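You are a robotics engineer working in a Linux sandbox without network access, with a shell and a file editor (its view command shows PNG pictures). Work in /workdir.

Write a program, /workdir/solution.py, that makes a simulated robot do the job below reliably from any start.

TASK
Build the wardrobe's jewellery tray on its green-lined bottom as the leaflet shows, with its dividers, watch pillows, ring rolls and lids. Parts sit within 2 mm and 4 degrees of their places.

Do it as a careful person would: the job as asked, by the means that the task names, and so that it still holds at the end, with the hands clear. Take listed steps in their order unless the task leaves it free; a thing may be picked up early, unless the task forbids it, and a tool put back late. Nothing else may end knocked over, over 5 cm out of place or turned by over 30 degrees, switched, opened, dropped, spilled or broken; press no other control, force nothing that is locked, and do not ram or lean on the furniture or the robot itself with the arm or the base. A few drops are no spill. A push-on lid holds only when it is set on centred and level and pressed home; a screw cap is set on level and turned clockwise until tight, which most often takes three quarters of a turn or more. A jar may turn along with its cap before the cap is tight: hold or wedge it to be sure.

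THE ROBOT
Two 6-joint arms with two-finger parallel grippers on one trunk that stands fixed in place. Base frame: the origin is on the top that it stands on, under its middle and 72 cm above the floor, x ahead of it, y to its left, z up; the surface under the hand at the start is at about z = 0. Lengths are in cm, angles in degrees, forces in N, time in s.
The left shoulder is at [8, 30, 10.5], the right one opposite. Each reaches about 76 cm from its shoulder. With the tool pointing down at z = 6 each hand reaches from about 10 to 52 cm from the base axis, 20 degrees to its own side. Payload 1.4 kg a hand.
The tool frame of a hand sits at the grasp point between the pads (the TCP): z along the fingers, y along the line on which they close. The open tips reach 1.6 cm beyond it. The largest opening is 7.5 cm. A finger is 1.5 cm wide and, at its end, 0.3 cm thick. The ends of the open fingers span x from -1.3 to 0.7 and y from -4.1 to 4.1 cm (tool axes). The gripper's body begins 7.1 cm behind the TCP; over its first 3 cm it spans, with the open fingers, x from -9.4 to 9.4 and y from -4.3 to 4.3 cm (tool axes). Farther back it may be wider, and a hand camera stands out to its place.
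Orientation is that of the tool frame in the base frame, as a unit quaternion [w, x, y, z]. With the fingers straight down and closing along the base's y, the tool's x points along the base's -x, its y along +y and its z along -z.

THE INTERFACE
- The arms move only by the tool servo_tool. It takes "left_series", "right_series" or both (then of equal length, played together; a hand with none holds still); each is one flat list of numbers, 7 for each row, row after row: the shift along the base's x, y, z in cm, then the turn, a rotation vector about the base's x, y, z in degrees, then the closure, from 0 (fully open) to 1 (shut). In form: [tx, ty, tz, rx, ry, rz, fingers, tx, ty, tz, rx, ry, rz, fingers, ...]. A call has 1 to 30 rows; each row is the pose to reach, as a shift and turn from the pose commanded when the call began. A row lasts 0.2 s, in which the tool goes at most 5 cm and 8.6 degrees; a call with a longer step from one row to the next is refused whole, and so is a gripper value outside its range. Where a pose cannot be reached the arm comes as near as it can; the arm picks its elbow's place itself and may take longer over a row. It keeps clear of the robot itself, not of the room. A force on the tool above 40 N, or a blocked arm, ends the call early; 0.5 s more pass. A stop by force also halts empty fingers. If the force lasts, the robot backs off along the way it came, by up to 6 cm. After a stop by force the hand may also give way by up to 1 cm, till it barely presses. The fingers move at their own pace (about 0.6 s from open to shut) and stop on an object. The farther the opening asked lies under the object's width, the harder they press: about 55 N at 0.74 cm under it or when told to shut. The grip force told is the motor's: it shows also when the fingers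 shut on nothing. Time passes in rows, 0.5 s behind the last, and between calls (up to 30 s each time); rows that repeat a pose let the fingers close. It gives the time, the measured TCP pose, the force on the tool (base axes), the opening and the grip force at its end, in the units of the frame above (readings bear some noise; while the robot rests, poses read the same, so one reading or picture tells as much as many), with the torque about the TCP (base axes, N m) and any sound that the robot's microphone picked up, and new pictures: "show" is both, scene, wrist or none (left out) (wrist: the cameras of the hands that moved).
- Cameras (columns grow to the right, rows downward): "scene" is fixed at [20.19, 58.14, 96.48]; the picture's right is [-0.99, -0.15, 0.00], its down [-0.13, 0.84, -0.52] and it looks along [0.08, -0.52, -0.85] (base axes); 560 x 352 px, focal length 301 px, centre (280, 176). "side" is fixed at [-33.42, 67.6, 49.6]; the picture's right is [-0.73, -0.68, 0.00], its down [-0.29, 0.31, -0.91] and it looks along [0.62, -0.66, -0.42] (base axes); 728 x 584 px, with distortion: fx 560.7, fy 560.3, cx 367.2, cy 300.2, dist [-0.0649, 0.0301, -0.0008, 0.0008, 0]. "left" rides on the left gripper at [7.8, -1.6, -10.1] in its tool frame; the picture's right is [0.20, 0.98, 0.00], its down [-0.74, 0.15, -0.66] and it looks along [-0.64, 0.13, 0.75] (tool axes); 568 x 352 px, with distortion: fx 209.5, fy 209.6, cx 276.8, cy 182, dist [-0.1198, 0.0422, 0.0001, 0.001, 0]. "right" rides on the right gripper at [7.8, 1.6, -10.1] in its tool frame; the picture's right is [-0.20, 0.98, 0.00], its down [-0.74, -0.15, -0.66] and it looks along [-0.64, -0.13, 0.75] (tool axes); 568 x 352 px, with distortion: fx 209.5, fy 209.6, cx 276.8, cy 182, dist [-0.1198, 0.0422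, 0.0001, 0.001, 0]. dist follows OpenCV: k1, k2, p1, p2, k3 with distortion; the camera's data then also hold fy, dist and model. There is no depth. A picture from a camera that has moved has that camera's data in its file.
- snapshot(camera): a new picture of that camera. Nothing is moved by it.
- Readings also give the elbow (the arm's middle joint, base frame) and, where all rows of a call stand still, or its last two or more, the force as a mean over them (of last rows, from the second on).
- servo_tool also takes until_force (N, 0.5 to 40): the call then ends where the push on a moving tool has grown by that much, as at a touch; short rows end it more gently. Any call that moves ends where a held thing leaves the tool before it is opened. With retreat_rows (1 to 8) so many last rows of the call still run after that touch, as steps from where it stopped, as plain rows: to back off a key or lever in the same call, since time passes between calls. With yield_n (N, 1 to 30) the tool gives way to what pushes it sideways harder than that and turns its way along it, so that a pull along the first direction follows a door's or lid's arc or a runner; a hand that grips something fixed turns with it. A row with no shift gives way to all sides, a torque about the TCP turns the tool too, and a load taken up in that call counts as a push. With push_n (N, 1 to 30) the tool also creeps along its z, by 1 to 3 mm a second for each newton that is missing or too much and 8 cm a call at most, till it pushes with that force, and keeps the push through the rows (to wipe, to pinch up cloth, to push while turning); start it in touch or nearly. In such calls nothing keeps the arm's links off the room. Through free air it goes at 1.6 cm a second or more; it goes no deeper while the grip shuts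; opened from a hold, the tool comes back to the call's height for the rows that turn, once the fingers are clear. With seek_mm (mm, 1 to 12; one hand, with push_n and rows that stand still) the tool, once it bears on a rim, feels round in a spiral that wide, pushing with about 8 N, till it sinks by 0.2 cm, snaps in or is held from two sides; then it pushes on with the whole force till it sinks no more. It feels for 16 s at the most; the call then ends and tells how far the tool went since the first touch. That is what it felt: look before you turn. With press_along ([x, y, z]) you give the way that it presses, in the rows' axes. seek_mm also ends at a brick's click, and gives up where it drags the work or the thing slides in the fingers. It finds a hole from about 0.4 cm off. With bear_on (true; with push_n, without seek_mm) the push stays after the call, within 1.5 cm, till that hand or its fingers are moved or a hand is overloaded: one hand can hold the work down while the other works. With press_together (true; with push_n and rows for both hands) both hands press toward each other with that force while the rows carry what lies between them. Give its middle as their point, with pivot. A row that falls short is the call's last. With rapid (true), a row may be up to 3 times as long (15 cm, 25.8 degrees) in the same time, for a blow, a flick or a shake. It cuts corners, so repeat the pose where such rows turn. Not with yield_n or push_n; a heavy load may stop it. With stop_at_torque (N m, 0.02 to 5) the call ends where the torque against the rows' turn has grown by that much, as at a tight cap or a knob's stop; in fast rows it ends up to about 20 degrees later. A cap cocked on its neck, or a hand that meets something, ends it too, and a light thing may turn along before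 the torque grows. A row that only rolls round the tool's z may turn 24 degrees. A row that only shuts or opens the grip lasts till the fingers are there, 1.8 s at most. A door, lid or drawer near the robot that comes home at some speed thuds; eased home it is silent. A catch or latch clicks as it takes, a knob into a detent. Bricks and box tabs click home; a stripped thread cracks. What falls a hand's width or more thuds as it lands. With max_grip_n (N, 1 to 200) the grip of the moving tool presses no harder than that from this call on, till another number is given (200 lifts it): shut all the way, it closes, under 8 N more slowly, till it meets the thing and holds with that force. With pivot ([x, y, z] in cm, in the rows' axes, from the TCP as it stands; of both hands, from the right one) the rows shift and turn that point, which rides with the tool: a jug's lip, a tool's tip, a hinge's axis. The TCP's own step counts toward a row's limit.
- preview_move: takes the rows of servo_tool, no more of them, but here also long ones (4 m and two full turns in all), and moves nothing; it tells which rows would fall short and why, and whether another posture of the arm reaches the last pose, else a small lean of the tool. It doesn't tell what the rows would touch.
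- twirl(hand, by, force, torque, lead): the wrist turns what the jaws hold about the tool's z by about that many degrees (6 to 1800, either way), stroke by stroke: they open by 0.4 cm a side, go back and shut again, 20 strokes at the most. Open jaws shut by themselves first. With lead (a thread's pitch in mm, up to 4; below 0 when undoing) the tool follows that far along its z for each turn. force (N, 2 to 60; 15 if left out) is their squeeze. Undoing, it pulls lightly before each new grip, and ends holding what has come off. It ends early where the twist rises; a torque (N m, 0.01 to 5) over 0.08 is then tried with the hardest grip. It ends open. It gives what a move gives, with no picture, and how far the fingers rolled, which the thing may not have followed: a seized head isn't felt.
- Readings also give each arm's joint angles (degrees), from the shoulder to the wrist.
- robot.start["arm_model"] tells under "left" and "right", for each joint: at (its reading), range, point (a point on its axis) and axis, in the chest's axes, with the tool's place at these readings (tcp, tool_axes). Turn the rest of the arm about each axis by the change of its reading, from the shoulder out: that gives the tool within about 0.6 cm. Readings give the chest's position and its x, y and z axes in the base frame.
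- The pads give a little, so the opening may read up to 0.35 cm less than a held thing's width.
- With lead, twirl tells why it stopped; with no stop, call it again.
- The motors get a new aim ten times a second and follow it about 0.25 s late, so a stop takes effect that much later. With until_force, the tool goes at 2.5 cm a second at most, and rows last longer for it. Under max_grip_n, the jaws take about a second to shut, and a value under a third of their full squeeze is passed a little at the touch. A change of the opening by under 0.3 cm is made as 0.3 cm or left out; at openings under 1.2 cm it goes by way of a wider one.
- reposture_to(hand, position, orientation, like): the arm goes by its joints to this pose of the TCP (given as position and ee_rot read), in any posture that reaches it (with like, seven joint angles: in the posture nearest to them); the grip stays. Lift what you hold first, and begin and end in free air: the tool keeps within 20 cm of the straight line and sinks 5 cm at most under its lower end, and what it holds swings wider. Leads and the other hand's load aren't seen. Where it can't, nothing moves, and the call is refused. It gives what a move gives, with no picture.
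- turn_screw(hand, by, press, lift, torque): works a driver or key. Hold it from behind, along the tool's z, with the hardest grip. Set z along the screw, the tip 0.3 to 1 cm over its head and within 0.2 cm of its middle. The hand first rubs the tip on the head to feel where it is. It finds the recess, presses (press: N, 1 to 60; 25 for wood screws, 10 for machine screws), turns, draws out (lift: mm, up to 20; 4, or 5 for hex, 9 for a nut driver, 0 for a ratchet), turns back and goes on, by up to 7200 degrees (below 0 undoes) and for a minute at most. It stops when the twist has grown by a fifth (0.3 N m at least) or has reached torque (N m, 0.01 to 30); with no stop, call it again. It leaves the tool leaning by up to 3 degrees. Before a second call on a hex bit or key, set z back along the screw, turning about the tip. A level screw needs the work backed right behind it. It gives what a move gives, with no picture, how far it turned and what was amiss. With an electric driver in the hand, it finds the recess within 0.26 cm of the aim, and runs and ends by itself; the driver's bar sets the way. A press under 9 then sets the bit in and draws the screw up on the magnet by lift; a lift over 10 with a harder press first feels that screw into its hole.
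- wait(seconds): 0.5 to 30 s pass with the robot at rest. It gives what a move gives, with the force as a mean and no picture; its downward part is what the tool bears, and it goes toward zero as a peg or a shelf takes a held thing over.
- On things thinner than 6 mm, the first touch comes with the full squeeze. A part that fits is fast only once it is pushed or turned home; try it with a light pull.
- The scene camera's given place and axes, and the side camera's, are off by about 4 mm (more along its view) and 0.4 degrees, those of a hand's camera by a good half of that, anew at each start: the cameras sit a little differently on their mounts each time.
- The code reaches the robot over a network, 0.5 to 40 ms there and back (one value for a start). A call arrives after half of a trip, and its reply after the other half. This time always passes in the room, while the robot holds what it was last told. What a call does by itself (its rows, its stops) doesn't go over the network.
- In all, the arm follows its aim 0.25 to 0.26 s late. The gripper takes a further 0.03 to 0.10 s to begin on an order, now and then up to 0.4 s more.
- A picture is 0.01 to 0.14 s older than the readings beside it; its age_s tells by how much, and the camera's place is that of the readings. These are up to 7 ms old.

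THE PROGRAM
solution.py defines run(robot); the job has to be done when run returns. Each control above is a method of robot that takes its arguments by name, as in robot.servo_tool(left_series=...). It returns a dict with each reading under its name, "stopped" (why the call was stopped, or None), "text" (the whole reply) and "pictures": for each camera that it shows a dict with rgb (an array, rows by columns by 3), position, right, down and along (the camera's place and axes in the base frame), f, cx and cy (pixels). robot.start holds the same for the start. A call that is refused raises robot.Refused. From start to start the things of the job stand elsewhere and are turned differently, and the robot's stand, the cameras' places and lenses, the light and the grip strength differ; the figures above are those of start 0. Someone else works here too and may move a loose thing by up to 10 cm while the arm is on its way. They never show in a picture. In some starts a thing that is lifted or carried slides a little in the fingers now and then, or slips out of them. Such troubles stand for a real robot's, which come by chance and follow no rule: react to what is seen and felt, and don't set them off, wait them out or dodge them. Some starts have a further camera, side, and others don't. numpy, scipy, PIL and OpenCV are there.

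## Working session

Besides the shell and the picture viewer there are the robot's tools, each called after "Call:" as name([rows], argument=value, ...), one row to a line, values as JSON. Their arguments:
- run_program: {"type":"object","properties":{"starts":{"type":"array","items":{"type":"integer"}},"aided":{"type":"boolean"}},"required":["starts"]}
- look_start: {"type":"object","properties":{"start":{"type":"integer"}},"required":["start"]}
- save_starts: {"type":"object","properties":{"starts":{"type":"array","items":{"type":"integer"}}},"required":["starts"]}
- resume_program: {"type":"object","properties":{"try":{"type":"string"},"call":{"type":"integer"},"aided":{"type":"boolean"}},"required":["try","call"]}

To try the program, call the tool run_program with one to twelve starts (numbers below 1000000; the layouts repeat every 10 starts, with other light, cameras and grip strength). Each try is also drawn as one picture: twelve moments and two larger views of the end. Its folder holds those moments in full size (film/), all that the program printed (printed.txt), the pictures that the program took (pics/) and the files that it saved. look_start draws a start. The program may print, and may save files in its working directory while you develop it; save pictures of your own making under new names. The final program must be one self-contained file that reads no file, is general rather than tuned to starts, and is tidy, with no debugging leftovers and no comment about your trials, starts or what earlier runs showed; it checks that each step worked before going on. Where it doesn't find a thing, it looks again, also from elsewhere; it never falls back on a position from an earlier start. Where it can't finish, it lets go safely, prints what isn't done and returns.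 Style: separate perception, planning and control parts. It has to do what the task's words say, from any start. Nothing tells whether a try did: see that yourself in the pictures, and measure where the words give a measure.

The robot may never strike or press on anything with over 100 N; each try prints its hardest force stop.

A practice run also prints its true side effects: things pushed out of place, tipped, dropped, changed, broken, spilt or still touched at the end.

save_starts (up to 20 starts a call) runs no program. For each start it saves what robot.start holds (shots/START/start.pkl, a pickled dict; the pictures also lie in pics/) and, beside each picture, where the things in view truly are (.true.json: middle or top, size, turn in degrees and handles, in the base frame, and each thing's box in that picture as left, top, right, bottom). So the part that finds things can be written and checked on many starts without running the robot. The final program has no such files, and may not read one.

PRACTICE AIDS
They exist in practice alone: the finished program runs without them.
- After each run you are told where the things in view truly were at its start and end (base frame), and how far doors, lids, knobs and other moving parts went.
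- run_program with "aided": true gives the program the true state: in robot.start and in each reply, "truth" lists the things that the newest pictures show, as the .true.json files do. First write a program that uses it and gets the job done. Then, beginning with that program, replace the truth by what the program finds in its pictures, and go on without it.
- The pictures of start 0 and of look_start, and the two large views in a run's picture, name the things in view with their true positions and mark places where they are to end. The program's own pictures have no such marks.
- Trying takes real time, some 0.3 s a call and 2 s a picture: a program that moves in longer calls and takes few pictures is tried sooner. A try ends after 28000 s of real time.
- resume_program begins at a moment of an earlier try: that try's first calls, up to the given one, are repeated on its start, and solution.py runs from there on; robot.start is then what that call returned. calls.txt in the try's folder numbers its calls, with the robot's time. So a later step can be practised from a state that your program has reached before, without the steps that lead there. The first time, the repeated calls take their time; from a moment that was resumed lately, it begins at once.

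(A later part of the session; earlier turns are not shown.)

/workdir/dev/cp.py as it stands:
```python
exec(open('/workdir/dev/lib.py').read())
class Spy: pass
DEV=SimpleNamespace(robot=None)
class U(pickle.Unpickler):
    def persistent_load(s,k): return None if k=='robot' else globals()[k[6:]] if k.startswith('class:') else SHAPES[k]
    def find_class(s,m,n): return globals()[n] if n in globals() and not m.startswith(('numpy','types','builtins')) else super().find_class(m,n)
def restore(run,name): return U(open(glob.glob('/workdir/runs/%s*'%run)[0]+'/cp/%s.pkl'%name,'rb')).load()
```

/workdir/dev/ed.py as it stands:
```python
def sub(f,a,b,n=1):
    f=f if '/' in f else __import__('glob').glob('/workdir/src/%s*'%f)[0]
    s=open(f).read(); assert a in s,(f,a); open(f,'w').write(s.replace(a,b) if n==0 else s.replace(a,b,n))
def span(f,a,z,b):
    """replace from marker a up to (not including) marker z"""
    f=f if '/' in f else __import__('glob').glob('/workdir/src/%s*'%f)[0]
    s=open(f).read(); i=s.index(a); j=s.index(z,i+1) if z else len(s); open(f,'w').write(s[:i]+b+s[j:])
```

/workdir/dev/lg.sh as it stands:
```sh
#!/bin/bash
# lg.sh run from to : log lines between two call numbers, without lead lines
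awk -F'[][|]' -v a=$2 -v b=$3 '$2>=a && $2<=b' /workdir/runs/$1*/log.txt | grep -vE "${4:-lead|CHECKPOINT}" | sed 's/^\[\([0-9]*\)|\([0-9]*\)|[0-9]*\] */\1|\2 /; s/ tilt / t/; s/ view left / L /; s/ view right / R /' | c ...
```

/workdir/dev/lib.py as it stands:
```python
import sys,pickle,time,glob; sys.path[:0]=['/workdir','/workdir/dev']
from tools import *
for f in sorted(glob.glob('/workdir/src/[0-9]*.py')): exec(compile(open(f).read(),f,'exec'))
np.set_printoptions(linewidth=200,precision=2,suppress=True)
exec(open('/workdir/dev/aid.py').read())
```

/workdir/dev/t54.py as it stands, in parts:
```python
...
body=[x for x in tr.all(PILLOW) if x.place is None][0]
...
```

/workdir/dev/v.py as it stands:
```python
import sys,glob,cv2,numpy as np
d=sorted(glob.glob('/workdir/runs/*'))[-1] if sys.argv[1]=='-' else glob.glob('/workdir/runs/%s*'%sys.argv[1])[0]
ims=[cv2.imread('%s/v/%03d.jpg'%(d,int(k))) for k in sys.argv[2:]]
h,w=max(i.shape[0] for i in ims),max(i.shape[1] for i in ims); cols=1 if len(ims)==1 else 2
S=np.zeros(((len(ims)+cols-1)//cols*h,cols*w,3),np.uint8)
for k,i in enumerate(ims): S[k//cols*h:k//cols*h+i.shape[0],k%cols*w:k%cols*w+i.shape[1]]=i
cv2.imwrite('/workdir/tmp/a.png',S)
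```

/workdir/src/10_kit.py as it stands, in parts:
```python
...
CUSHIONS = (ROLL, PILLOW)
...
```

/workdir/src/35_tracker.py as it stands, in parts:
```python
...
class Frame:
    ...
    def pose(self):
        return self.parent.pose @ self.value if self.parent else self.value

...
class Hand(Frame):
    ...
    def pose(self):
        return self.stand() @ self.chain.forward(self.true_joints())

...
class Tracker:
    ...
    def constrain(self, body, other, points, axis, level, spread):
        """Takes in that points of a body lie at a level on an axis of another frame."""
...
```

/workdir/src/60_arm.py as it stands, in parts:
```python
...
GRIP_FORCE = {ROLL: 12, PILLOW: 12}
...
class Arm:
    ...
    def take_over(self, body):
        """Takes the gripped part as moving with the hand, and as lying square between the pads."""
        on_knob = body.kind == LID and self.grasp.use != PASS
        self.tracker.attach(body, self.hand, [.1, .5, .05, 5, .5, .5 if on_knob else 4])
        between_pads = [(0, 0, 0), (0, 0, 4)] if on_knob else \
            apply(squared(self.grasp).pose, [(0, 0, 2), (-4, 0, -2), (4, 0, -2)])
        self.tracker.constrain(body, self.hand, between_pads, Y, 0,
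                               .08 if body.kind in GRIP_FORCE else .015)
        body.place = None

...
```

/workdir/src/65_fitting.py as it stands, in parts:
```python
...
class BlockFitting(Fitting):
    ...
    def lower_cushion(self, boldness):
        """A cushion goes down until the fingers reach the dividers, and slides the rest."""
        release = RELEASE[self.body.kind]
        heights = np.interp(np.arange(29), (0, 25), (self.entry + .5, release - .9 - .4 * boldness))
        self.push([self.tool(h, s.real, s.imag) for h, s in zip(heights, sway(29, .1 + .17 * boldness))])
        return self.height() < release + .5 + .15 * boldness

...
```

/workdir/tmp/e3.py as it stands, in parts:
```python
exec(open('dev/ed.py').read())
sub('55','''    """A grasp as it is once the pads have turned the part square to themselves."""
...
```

```bash
cd /workdir && python dev/v.py 023_start72 122 124 125 134 && dev/lg.sh 023_start72 335 345 CHECKPOINT 250
```

```text
335|136 lead 18 T dq 0.08 -3.12 -1.09 1.24 0.42 -0.19 q -54 37 69 48 108 28 F -2 -3 7 w 0.00
335|136 press 6.15
336|137 R bbo  22/0.75,0/0.00 moved 0.01 0.0 T(-0.1 -0.3 -0.0 t0) | ldi0.5 rro0.5 rro0.0
337|137 lead 8 T dq 0.18 -3.43 -2.70 3.06 0.81 -0.17 q -54 37 69 47 109 28 F -2 -3 12 w 0.00
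337|137 press 6.11
338|138 R bbo  20/0.76,0/0.00 moved 0.03 0.0 T(-0.1 -0.3 -0.0 t0) | ldi0.5 rro0.5 rro0.1 wpi0.4 wpi0.6 lho0.6
339|138 lead 8 T dq 0.32 -2.71 -1.29 0.63 1.02 -0.25 q -54 38 72 43 109 28 F 0 -1 8 w 0.00
339|138 press 4.03
340|139 R bbo  11/0.66,0/0.00 11/0.66,0/0.00 moved 0.01 0.1 T(-0.1 -0.3 -0.0 t0) | rro0.3 wpi0.4
341|139 lead 9  dq 0.06 -0.18 0.71 -0.62 0.22 0.01 q -54 40 61 55 108 28 F -4 -5 -3 w 0.00
341|139 PLACED lwa 0.07 ok; lwa 0.07 ok; swa 0.10 ok; swa 0.08 ok; ldi 0.08 ok; ldi 0.10 ok; sdi 0.04 ok; sdi 0.08 ok; rro 0.04 ok; rro 0.00 ok;
341|139 TAKE watch pillow left 48.02 33.00 1.91 fit t0 at 0.00 0.00 3.40
345|140 L wpi  73/0.92,30/0.97 moved 0.01 0.0 T(-0.2 -0.3 -0.0 t0) | bbo0.3
```

View /workdir/tmp/a.png

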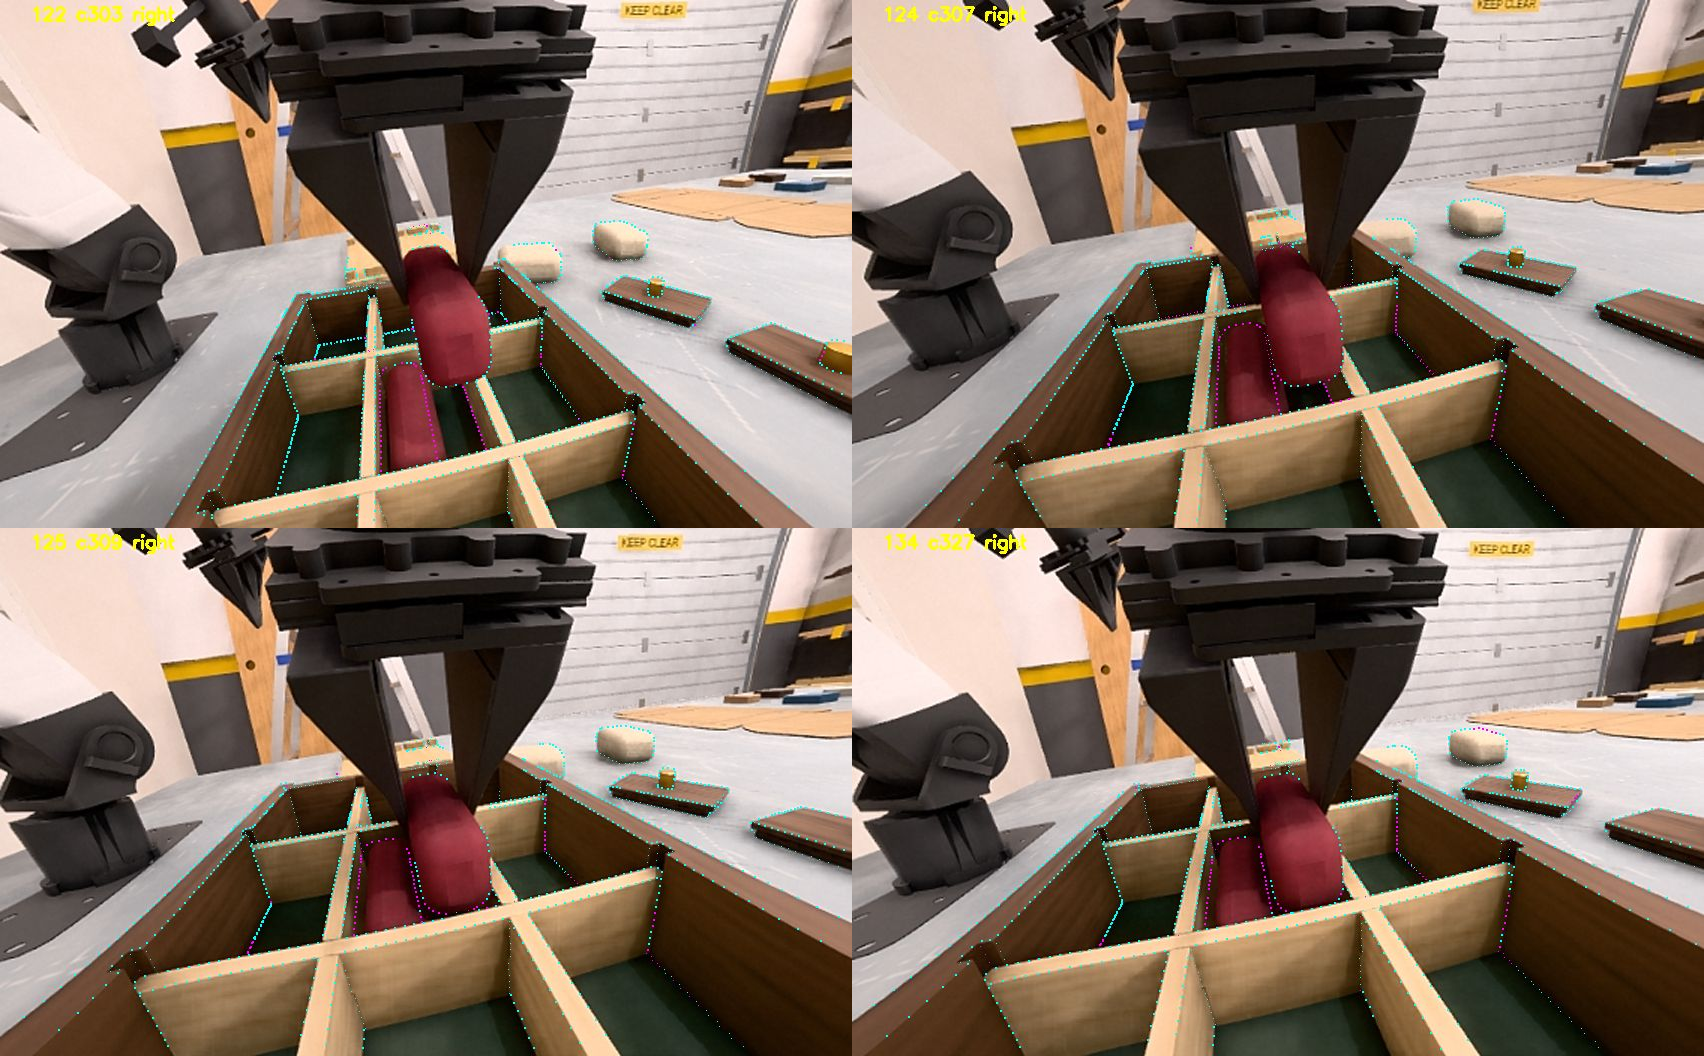

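```bash
cd /workdir && python dev/v.py 023_start72 154 155 161 162 && cp tmp/a.png tmp/b.png && python dev/v.py 023_start76 113 114
```

```text
(no output)
```

View /workdir/tmp/b.png

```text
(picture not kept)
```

View /workdir/tmp/a.png

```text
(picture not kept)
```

```bash
cd /workdir && cat src/35_tracker.py
```

```text
# ======================================================================================
# Perception: tracking the things, the hands and the cameras in one Kalman filter
# ======================================================================================

class Frame:
    """A pose that is estimated relative to its parent's."""

    def __init__(self, tracker, value, spread, parent=None):
        self.value, self.parent = value, parent
        self.slot = tracker.enrol(self, spread)

    def moved(self, value, step):
        return nudge(value, step)

    @property
    def pose(self):
        return self.parent.pose @ self.value if self.parent else self.value

    def jacobian(self, size):
        """The frame's twist about the base origin for a change of each state."""
        J = self.parent.jacobian(size) if self.parent else np.zeros((6, size))
        axes = self.parent.pose[:3, :3] if self.parent else np.eye(3)
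        J[:, self.slot] += screws(axes, self.pose[:3, 3])
        return J


class Body(Frame):
    """A thing in the room."""

    def __init__(self, tracker, kind):
        super().__init__(tracker, np.eye(4), np.zeros(6))
        self.kind, self.shape = kind, SHAPES[kind]
        self.known, self.place = False, None
        self.evidence = np.zeros(4)     # for each way round that a board may be

    @property
    def middle(self):
        return apply(self.pose, self.shape.middle)

    @property
    def is_held(self):
        return isinstance(self.parent, Hand)


class Hand(Frame):
    """Where a tool truly is: the motors' readings, corrected by errors that are estimated."""
    BASE, OFFSET, SAG, PLAY = slice(0, 6), slice(6, 12), slice(12, 15), slice(15, 21)
    PLAY_SPREAD = np.array([.13, .07, .07, .08, .1, .12])

    def __init__(self, tracker, start, side):
        spread = np.r_[1, 1, .4, .8, .8, .8, [2] * 6, [.6] * 3, self.PLAY_SPREAD]
        super().__init__(tracker, np.zeros(len(spread)), spread)
        self.side, self.chain = side, Chain(start, side)
        self.joints = self.chain.inverse(read_pose(start, side))
        self.opening = start[side + '_gripper_width']

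    def moved(self, value, step):
        return value + step

    def levers(self, q):
        """How far the hand's weight is out from each pitch joint, in arm lengths."""
        links = self.chain.links(q * (0, 1, 1, 1, 1, 1))
        weight = links[5][..., X, 3] + 3 * links[5][..., X, Z]
        return np.stack([weight - link[..., X, 3] for link in links[1:4]], -1) / 30

    def bend(self, q):
        """How far the joints lie from their readings, but for their play."""
        return self.value[self.OFFSET] + (self.value[self.SAG] * self.levers(q)) @ np.eye(6)[1:4]

    def stand(self):
        """How the whole arm is displaced."""
        return nudge(pose(self.chain.base), self.value[self.BASE]) @ pose(-self.chain.base)

    def true_joints(self):
        return self.joints + self.bend(self.joints) + self.value[self.PLAY]

    @property
    def pose(self):
        return self.stand() @ self.chain.forward(self.true_joints())

    def readings_for(self, poses):
        """The joint readings at which the tool truly has these poses."""
        q = self.chain.inverse(inv(self.stand()) @ poses)
        return q - self.bend(q - self.value[self.OFFSET])

    def pose_at(self, q):
        """The true tool pose at joint readings."""
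        return self.stand() @ self.chain.forward(q + self.bend(q))

    def balls_at(self, q):
        return apply(self.stand(), self.chain.balls(q + self.bend(q)))

    def jacobian(self, size):
        links = self.stand() @ np.array(self.chain.links(self.true_joints())[:6])
        axes = links[range(6), :3, (Z, Y, Y, Y, X, Z)] * np.array([-1, 1, 1, 1, -1, -1])[:, None]
        joints = np.c_[np.radians(np.cross(links[:, :3, 3], axes)), axes].T
        J = np.zeros((6, size))
        J[:, self.slot] = np.c_[screws(np.eye(3), links[0, :3, 3]), joints,
                                joints[:, 1:4] * self.levers(self.joints), joints]
        return J


class Support(namedtuple('Support', 'expected share expected_along share_along')):
    """How many edge points of a body a view should show and the share that it does; and the
    same for those points that tell where it is along its length."""

    @property
    def poor(self):
        return self.share < .35 or self.expected_along > 8 and self.share_along < .2

    @property
    def good(self):
        return self.share > .7 and (self.expected_along < 8 or self.share_along > .45)


def support_of(edges, index, axis):
    worth = edges.worth * (edges.owner == index)
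    along = worth * ((edges.slopes @ axis) ** 2 > .3 * (edges.slopes ** 2).sum(1))
    return Support(*[v for w in (worth, along) for v in (w.sum(), w @ edges.met / (w.sum() + 1e-9))])


def pooled(supports):
    counts, shares = np.array(supports).reshape(-1, 2, 2).T
    return Support(*np.c_[counts.sum(1), (counts * shares).sum(1) / (counts.sum(1) + 1e-9)].ravel())


def best_shift(scores, start, basis, rng):
    """The mix of the basis' columns, each with a unit prior, that moves edge points from
    their start offsets onto the best scores. Narrows down a cloud of random mixes."""
    rows, middle = np.arange(len(scores))[:, None], scores.shape[1] // 2
    cloud = 1.4 * rng.normal(size=(basis.shape[1], 1500))
    sizes = norm(basis, axis=0) / np.sqrt(len(scores)) + 1e-6
    for blur in np.geomspace(max(1, .3 * norm(sizes)), .8, 4):
        width = int(6 * blur)
        bell = np.exp(-.5 * (np.arange(-width, width + 1) / (2 * blur)) ** 2)
        smooth = ndimage.grey_dilation(np.log(scores + 1e-3), structure=np.log(bell)[None])
        where = np.rint(middle + 2 * (start[:, None] + basis @ cloud)).astype(int)
        merit = np.exp(smooth)[rows, np.clip(where, 0, 2 * middle)].sum(0) \
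            / np.sqrt(len(scores)) - .15 * (cloud ** 2).sum(0)
        elite = cloud[:, np.argsort(-merit)[:30]]
        spread = np.minimum(.6, .7 * blur / sizes)[:, None]
        cloud = np.c_[elite, np.tile(elite, 20) + spread * rng.normal(size=(len(elite), 600))]
    return elite[:, 0]


class Tracker:
    """Fits the models of all things to the edges in each new picture."""

    def __init__(self, start):
        self.covariance, self.frames = np.zeros((0, 0)), []
        self.stock = [Body(self, kind) for kind in SHAPES for _ in range(1 + (kind in PLACES))]
        self.hands = {side: Hand(self, start, side) for side in SIDES}
        self.cameras, self.lenses, self.whites = {}, {}, {}
        for name, picture in start['pictures'].items():
            if name in SIDES:
                mount = inv(read_pose(start, name)) @ camera_pose(picture)
                self.cameras[name] = Frame(self, mount, [.2] * 3 + [.25] * 3, self.hands[name])
                lens = self.lenses[name] = View(picture, [])
                lens.pose = np.eye(4)
                lens.hide(alone(gripper_shape(name, FULL_OPENING), inv(mount)))
            else:
                self.cameras[name] = Frame(self, camera_pose(picture), [.5] * 3 + [.35] * 3)

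    @property
    def size(self):
        return len(self.covariance)

    @property
    def bodies(self):
        """The things whose places are known."""
        return [body for body in self.stock if body.known and getattr(body.parent, 'known', True)]

    @property
    def resting(self):
        return [body for body in self.bodies if not body.is_held]

    def all(self, kind):
        return [body for body in self.bodies if body.kind == kind]

    @property
    def tray(self):
        return next(body for body in self.stock if body.kind == BOTTOM)

    def whole(self, kind):
        """The shape of a kind of thing; the tray's with the parts that are in it."""
        parts = [body for body in self.stock if body.parent is self.tray and kind == BOTTOM]
        more = [Solid(apply(part.value, solid.cloud), solid.material)
                for part in parts for solid in part.shape.solids]
        return Shape(SHAPES[kind].solids + more) if more else SHAPES[kind]

    def held_by(self, side):
        return next((body for body in self.bodies if body.parent is self.hands[side]), None)

    def lost(self, *kinds):
        return [body for body in self.stock if body.kind in kinds and not body.known]

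    def enrol(self, frame, spread):
        slot = slice(self.size, self.size + len(spread))
        self.frames.append(frame)
        self.covariance = np.pad(self.covariance, (0, len(spread)))
        self.loosen(slot, spread)
        return slot

    def loosen(self, slot, spread):
        """Adds doubt to some states."""
        self.covariance[slot, slot] += np.diag(np.square(spread, dtype=float))

    def forget(self, slot, spread):
        """Drops all that was known of some states."""
        self.covariance[slot, :] = self.covariance[:, slot] = 0
        self.loosen(slot, spread)

    def put(self, body, value, spread, parent=None):
        """Starts anew from a guess at a body's pose."""
        body.value, body.parent, body.known, body.evidence = value, parent, True, np.zeros(4)
        self.forget(body.slot, spread)

    def lose(self, body):
        """Takes a body as gone from where it was."""
        body.value, body.parent, body.place, body.known = body.pose, None, None, False

    def attach(self, body, parent, spread):
        """Lets a body move with another frame from now on, or with none."""
        old, T = body.jacobian(self.size), body.pose
        body.parent, body.value = parent, inv(parent.pose) @ T if parent else T
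        carried = body.jacobian(self.size)
        own = carried[:, body.slot].copy()
        carried[:, body.slot] = 0
        change = np.eye(self.size)
        change[body.slot] = np.linalg.solve(own, old - carried)
        self.covariance = change @ self.covariance @ change.T
        self.loosen(body.slot, spread)

    def seat_of(self, body):
        """The seat in which a resting body lies, or None."""
        if self.tray.known and body.kind in PLACES:
            return seat_of(body.kind, inv(self.tray.pose) @ body.pose)
        return None

    def note_places(self):
        """Takes the parts that lie in a seat as belonging to the tray, and no others."""
        for body in self.resting:
            if self.tray.known and body.kind in PLACES:
                body.place = self.seat_of(body)
                self.attach(body, None if body.place is None else self.tray, np.zeros(6))

    def unsettle(self, body, amount, slide=1):
        """Adds the doubt that a thing has moved: where it rests, or along the pads that hold it,
        in which it may swing and slide."""
        if body.is_held:
            swing = np.r_[np.radians(np.cross((0, 1, 0), body.value[:3, 3])), 0, 1, 0]
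            ways = np.c_[np.eye(6)[:, (X, Z)] * (2 * slide, slide), 6 * swing]
            self.covariance[body.slot, body.slot] += amount ** 2 * ways @ ways.T
            self.loosen(body.slot, amount * np.array([0, .2, 0, 8, 0, 4]) * (body.kind in CUSHIONS))
        else:
            level = (1, 1, 1, 5, 5, 5) if body.parent else (1, 1, .05, .7, .7, 6)
            self.loosen(body.slot, amount * np.array(level))

    def follow(self, reply, loaded=False):
        """Takes in the readings after a move."""
        self.assume({side: (hand.chain.inverse(read_pose(reply, side)), reply[side + '_gripper_width'])
                     for side, hand in self.hands.items()}, loaded)

    def stance(self):
        return {side: (hand.joints, hand.opening) for side, hand in self.hands.items()}

    def assume(self, stance, loaded=False):
        """Sets the joints and openings of both hands; each move adds doubt."""
        for side, hand in self.hands.items():
            travel = np.abs(stance[side][0] - hand.joints).max()
            hand.joints, hand.opening = stance[side]
            if travel > .1:
                offset, play = (slice(hand.slot.start + part.start, hand.slot.start + part.stop)
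                                for part in (hand.OFFSET, hand.PLAY))
                self.loosen(offset, np.full(6, .012 * np.sqrt(travel)))
                self.forget(play, hand.PLAY_SPREAD * (2.5 if loaded else 1))
                hand.value[hand.PLAY] = 0

    def relative_rows(self, body, other, points, directions):
        """How points of a body move along directions against another frame, for each state."""
        J = body.jacobian(self.size) - (other.jacobian(self.size) if other else 0)
        return np.c_[directions, np.radians(np.cross(points, directions))] @ J

    def constrain(self, body, other, points, axis, level, spread):
        """Takes in that points of a body lie at a level on an axis of another frame."""
        frame = other.pose if other else np.eye(4)
        points = apply(body.pose, points)
        J = self.relative_rows(body, other, points, np.tile(frame[:3, axis], (len(points), 1)))
        error = apply(inv(frame), points)[:, axis] - level
        gain = self.covariance @ J.T @ inv(J @ self.covariance @ J.T + spread ** 2 * np.eye(len(J)))
        self.set_state(self.state(), -gain @ error)
        self.covariance -= gain @ J @ self.covariance

    def state(self):
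        return [frame.value for frame in self.frames]

    def set_state(self, state, step):
        for frame, value in zip(self.frames, state):
            frame.value = frame.moved(value, step[frame.slot])

    def scene(self, camera, bodies):
        """Some bodies, then the robot as it stands."""
        things, balls = [(body.shape, body.pose) for body in bodies], []
        for side, hand in self.hands.items():
            things.append((gripper_shape(side, hand.opening), hand.pose))
            arm = np.c_[hand.balls_at(hand.joints), BALL_RADII]
            balls.append(arm[LINK_BALLS[:, 0] < 3] if side == camera else arm)
        return Scene(things, np.vstack(balls + [MAST_BALLS]))

    def view(self, camera, picture):
        view = View(picture, self.whites.setdefault(camera, []))
        view.camera, view.pose, view.stance = camera, self.cameras[camera].pose, self.stance()
        self.mask(view)
        return view

    def mask(self, view):
        """Marks what the robot and its loads hide in a view."""
        view.robot = self.scene(view.camera, [body for body in self.bodies if body.is_held])
        view.hide(view.robot)

    def linearise(self, view):
        """The edges to expect in a view, and how each state would move them, in pixels."""
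        camera = self.cameras[view.camera]
        view.pose = camera.pose
        edges = expected_edges(view, self.scene(view.camera, self.bodies), len(self.bodies))
        if edges is None:
            return None, None
        edges.slopes, J = view.slopes(edges), np.zeros((len(edges.uv), self.size))
        for index, body in enumerate(self.bodies):
            if (own := edges.owner == index).any():
                J[own] = self.relative_rows(body, camera, edges.point[own], edges.slopes[own])
        return edges, J

    def search(self, view):
        """A first step for a view: the camera and then each doubtful body is tried in many
        poses, and takes the one that meets the most edges."""
        step, rng = np.zeros(self.size), np.random.default_rng(0)
        edges, J = self.linearise(view)
        if edges is None:
            return step
        doubt = np.sqrt(np.maximum(((J @ self.covariance) * J).sum(1), 0))
        reach = int(np.clip(3 * np.percentile(doubt, 98), 3, 40))
        scores = edge_scores(view, edges, reach)[0].astype(np.float32)
        camera = self.cameras[view.camera]
        frames = [camera.parent] * bool(camera.parent) + [camera]
        groups = [(np.r_[tuple(f.slot for f in frames)], edges.worth > .5)]
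        groups += [(np.r_[body.slot], (edges.worth > .5) & (edges.owner == index))
                   for index, body in enumerate(self.bodies)]
        for states, rows in groups:
            values, vectors = np.linalg.eigh(self.covariance[np.ix_(states, states)])
            root = vectors * np.sqrt(np.maximum(values, 0))
            if rows.sum() < 6:
                continue
            u, sizes, v = np.linalg.svd(J[rows][:, states] @ root, full_matrices=False)
            if norm(sizes) / np.sqrt(rows.sum()) > 1:
                best = best_shift(scores[rows], J[rows] @ step, (u * sizes)[:, :6], rng)
                step[states] += root @ v[:6].T @ best
        return step

    def observe(self, view):
        """Fits everything to a view. Tells for each body how many edge points should show
        and what share of them does."""
        for body in self.bodies:
            self.loosen(body.slot, [.004] * 3 + [.02] * 3)
        state, prior, step = self.state(), self.covariance, self.search(view)
        support = {body: Support(0, 0, 0, 0) for body in self.bodies}
        for reach in (4, 2.5, 2):
            self.set_state(state, step)
            edges, J = self.linearise(view)
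            if edges is None:
                self.set_state(state, 0 * step)
                return support
            scores, exact = edge_scores(view, edges, reach)
            best = np.arange(len(J)), (scores * np.exp(-.8 * (exact / reach) ** 2)).argmax(1)
            trust, target = scores[best], exact[best] + J @ step
            believed = np.array([reach > 2 or s.share > .35 for s in support.values()])[edges.owner]
            weight = trust * edges.worth * believed / (1 if view.camera in SIDES else 6)
            for tolerance in np.geomspace(.7 * reach, .7, 4):
                weighted = J.T * (weight / (1 + ((J @ step - target) / tolerance) ** 2) ** 2)
                gain = np.linalg.solve(np.eye(self.size) + prior @ (weighted @ J), prior)
                step = gain @ (weighted @ target)
            edges.met = np.minimum(1, 2 * trust) * np.exp(-.5 * (J @ step - target) ** 2)
            support = {body: support_of(edges, index, body.pose[:3, X])
                       for index, body in enumerate(self.bodies)}
        self.set_state(state, step)
        self.covariance = (gain + gain.T) / 2
        for body, seen in support.items():
            if body.parent is None and body.kind != BOTTOM and seen.expected > 5:
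                self.loosen(body.slot, max(0, .75 - seen.share) * np.array([.6, .6, 0, 0, 0, 3]))
        view.pose, view.edges = self.cameras[view.camera].pose, edges
        return support

    def refit(self, view, body, amounts):
        """Fits everything to a view, granting that one body has moved by ever greater amounts
        for as long as it fits badly. Keeps the least amount that fits about as well as any."""
        state, prior, fits = self.state(), self.covariance, []
        for amount in amounts:
            self.set_state(state, np.zeros(self.size))
            self.covariance = prior.copy()
            self.unsettle(body, amount)
            support = self.observe(view)
            fits.append((support[body].share - .08 * len(fits), self.state(), self.covariance, support))
            if support[body].good:
                break
        _, state, self.covariance, support = max(fits, key=lambda fit: fit[0])
        self.set_state(state, np.zeros(self.size))
        view.pose = self.cameras[view.camera].pose
        return support

    def review(self, views):
        """Fits everything to earlier views, those that show the most first. Tells for each body
        how all of them together support it."""
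        now, kept = self.stance(), self.covariance.copy()

        def worth(view):
            self.assume(view.stance)
            edges = self.linearise(view)[0]
            return view.camera not in SIDES, 0 if edges is None else edges.worth.sum()

        order, supports = sorted(views, key=worth, reverse=True), []
        self.covariance = kept
        for view in order:
            self.assume(view.stance)
            supports.append(self.observe(view))
            self.mask(view)
        self.assume(now)
        return {body: pooled([support[body] for support in supports]) for body in self.bodies}
```

```bash
cd /workdir && cp -r src tmp/src_ctx9 && cat > tmp/e.py <<'EOF'
exec(open('dev/ed.py').read())
sub('60',"""        self.tracker.constrain(body, self.hand, between_pads, Y, 0,
                               .08 if body.kind in GRIP_FORCE else .015)
""","""        askew = np.median(np.abs(self.grasp.pose[:3, Y]))
        self.tracker.constrain(body, self.hand, between_pads, Y, 0,
                               .08 + 1.5 * askew if body.kind in CUSHIONS else .015)
""")
sub('65',"release - .9 - .4 * boldness))","release - .9 - 1.1 * boldness))")
sub('65',"release + .5 + .15 * boldness","release + .5 + .2 * boldness")
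EOF
python tmp/e.py && cat dev/t54.py dev/t55.py dev/t10.py
```

```text
exec(open('dev/cp.py').read())
b=restore('023_start78','0526')[0]; tr=b.tracker; pl=b.planner
body=[x for x in tr.all(PILLOW) if x.place is None][0]
print(body.pose.round(2))
def trial(kind,body):
    t=time.time(); r=Route(pl,b.finder.bare_table,kind,PLACES[kind]); c=next(r.choices([body]),None)
    if c:
        s=r.next_step(c[0],body,squared(c[2])); print(kind,c[0],c[2].use,c[2].pose[:3,3].round(1),s.action,s.pose[:3,3].round(),s.grasp and (s.grasp.use,s.grasp.pose[:3,3].round(1)),'%.0fs'%(time.time()-t))
    else: print(kind,'none','%.0fs'%(time.time()-t))
trial(PILLOW,body)
tr.lose(body)
roll=tr.all(ROLL)[0]; tr.lose(roll)
for yaw in (0,50,100):
    tr.put(roll,flat(42,42,0,yaw)@rests(ROLL)[1],np.zeros(6)); trial(ROLL,roll)
exec(open('dev/cp.py').read())
b=restore('023_start78','0526')[0]; tr=b.tracker; pl=b.planner
tr.lose([x for x in tr.all(PILLOW) if x.place is None][0])
roll=tr.all(ROLL)[0]; tr.lose(roll)
tr.put(roll,flat(42,42,0,0)@rests(ROLL)[1],np.zeros(6))
r=Route(pl,b.finder.bare_table,ROLL,PLACES[ROLL])
ok={tuple(g.pose.ravel()) for g in r.picks('left',roll,roll.pose,tumbled_grasps(ROLL),-.1)}
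for g in tumbled_grasps(ROLL):
    T=roll.pose@g.pose
    if T[Z,Z]<-.5:
        t=time.time(); h=next(r.hand_overs('left',roll,g,top_grasps(ROLL,STAND)),None)
        print(g.pose[:3,3].round(1),'x',T[:3,X].round(1),'z',T[:3,Z].round(1),'pick' if tuple(g.pose.ravel()) in ok else '','HO %s %s'%(h[1].pose[:3,3].round(1),h[1].pose[:3,Z].round(1)) if h else '','%.1f'%(time.time()-t))
exec(open('/workdir/dev/lib.py').read())
def mock(tr,table,bare,label):
    pl=Planner(tr); t0=time.time(); out=[]
    for side in SIDES: tr.hands[side].joints=pl.rest(side)
    def go(side,T):
        q,m=pl.reach(side,T); h=tr.hands[side]; assert m>-.8,m; path=pl.path(side,q); h.joints=q
    def park(side):
        q=pl.rest(side); pl.path(side,q); tr.hands[side].joints=q
    def jobs(): return [(k,p) for k,ps in PLACES.items() for p in ps if not any(b.place is not None and norm((b.place-p)[:3,3])<.1 for b in tr.all(k))]
    def tag(side,g): return '%s%d'%(side[0].upper(),np.degrees(np.arccos(min(1,abs(g.pose[2,2 if g.use!=PASS else 1])))).round())
    held=None
    for it in range(70):
        if not jobs(): break
        kind=jobs()[0][0]; R=Route(pl,bare,kind,[p for k,p in jobs() if k==kind])
        try:
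            if held:
                side,body,g=held; h=tr.hands[side]; park(other_side(side)); st=R.next_step(side,body,g)
                if not st: out.append('NOSTEP'); break
                if st.action==FIT:
                    go(side,pl.highest(side,tr.tray.pose@shift(z=ENTRY[kind]+1.3)@st.pose@g.pose@turn(Y,-5*(kind in BOARDS)),(2,1))); body.parent=tr.tray; body.value=body.place=st.pose; held=None
                    h.joints=pl.reach(side,pl.first_reached(side,[body.pose@shift(z=RELEASE.get(kind,0))@g.pose@shift(z=-4*k) for k in (1,.8,.6,.4,0)]))[0]; h.opening=g.width+1
                elif st.action==STAND:
                    go(side,pl.highest(side,st.pose@g.pose,(5,3.5,2.2))); body.parent=None; body.value=st.pose; held=None; out[-1]+='>(%d,%d,%d)'%(*st.pose[:2,3],heading(st.pose))
                    h.joints=pl.reach(side,body.pose@g.pose@shift(z=-g.depth))[0]; h.opening=g.opening
                else:
                    go(side,st.pose@g.pose); h.opening=g.opening; o=other_side(side); h2=tr.hands[o]; h2.opening=st.grasp.opening; go(o,st.pose@st.grasp.pose@shift(z=-5))
                    h2.joints=pl.reach(o,st.pose@st.grasp.pose)[0]; body.parent=h2; body.value=inv(st.grasp.pose); h.joints=pl.reach(side,st.pose@g.pose@shift(z=-5))[0]; held=o,body,st.grasp; out[-1]+='>H'+tag(o,st.grasp)
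            elif not R.is_open():
                p=plan_pull(pl,table,jobs()) or plan_pull(pl,table,jobs()[:1])
                if not p: out.append('NOPULL '+kind); break
                tr.tray.value=pose(p[3])@tr.tray.value; out.append('PULL%s%s'%(p[0][0].upper(),p[3][:2]))
            else:
                p=next(R.choices([b for b in tr.all(kind) if b.place is None]),None)
                if not p: out.append('NO '+kind); break
                side,body,g=p; h=tr.hands[side]; park(other_side(side)); h.opening=g.opening; T=body.pose@g.pose
                go(side,pl.highest(side,T@shift(z=-g.depth),(5,3.5,2,1))); h.joints=pl.reach(side,pl.highest(side,T,(7,6,5,3.5,2.2)))[0]
                out.append('%s:%s'%(short(kind),tag(side,g))); g=squared(g); body.parent=h; body.value=inv(g.pose); h.opening=g.width; held=side,body,g
        except Trouble as e: out.append(str(e)); break
    print(label,'%.0fs'%(time.time()-t0),'OK' if not jobs() else 'FAIL',*out,flush=True)
def surveyed(s):
    import os
    f='/workdir/tmp/table%d.pkl'%s
    if not os.path.exists(f):
        tr,pl,shots,things=survey_data(40+s); views=[]
        for c,p,r in shots: tr.follow(r); views.append(tr.view(c,p))
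        pickle.dump(find_table(views),open(f,'wb'))
    return pickle.load(open(f,'rb'))
if __name__=='__main__':
  for s in map(int,sys.argv[1:]):
    st=load(s); tr=Tracker(st); aided_bodies(tr,with_leaflet(truth(s)+truth(s+10)))
    mock(tr,*surveyed(s),s)
```

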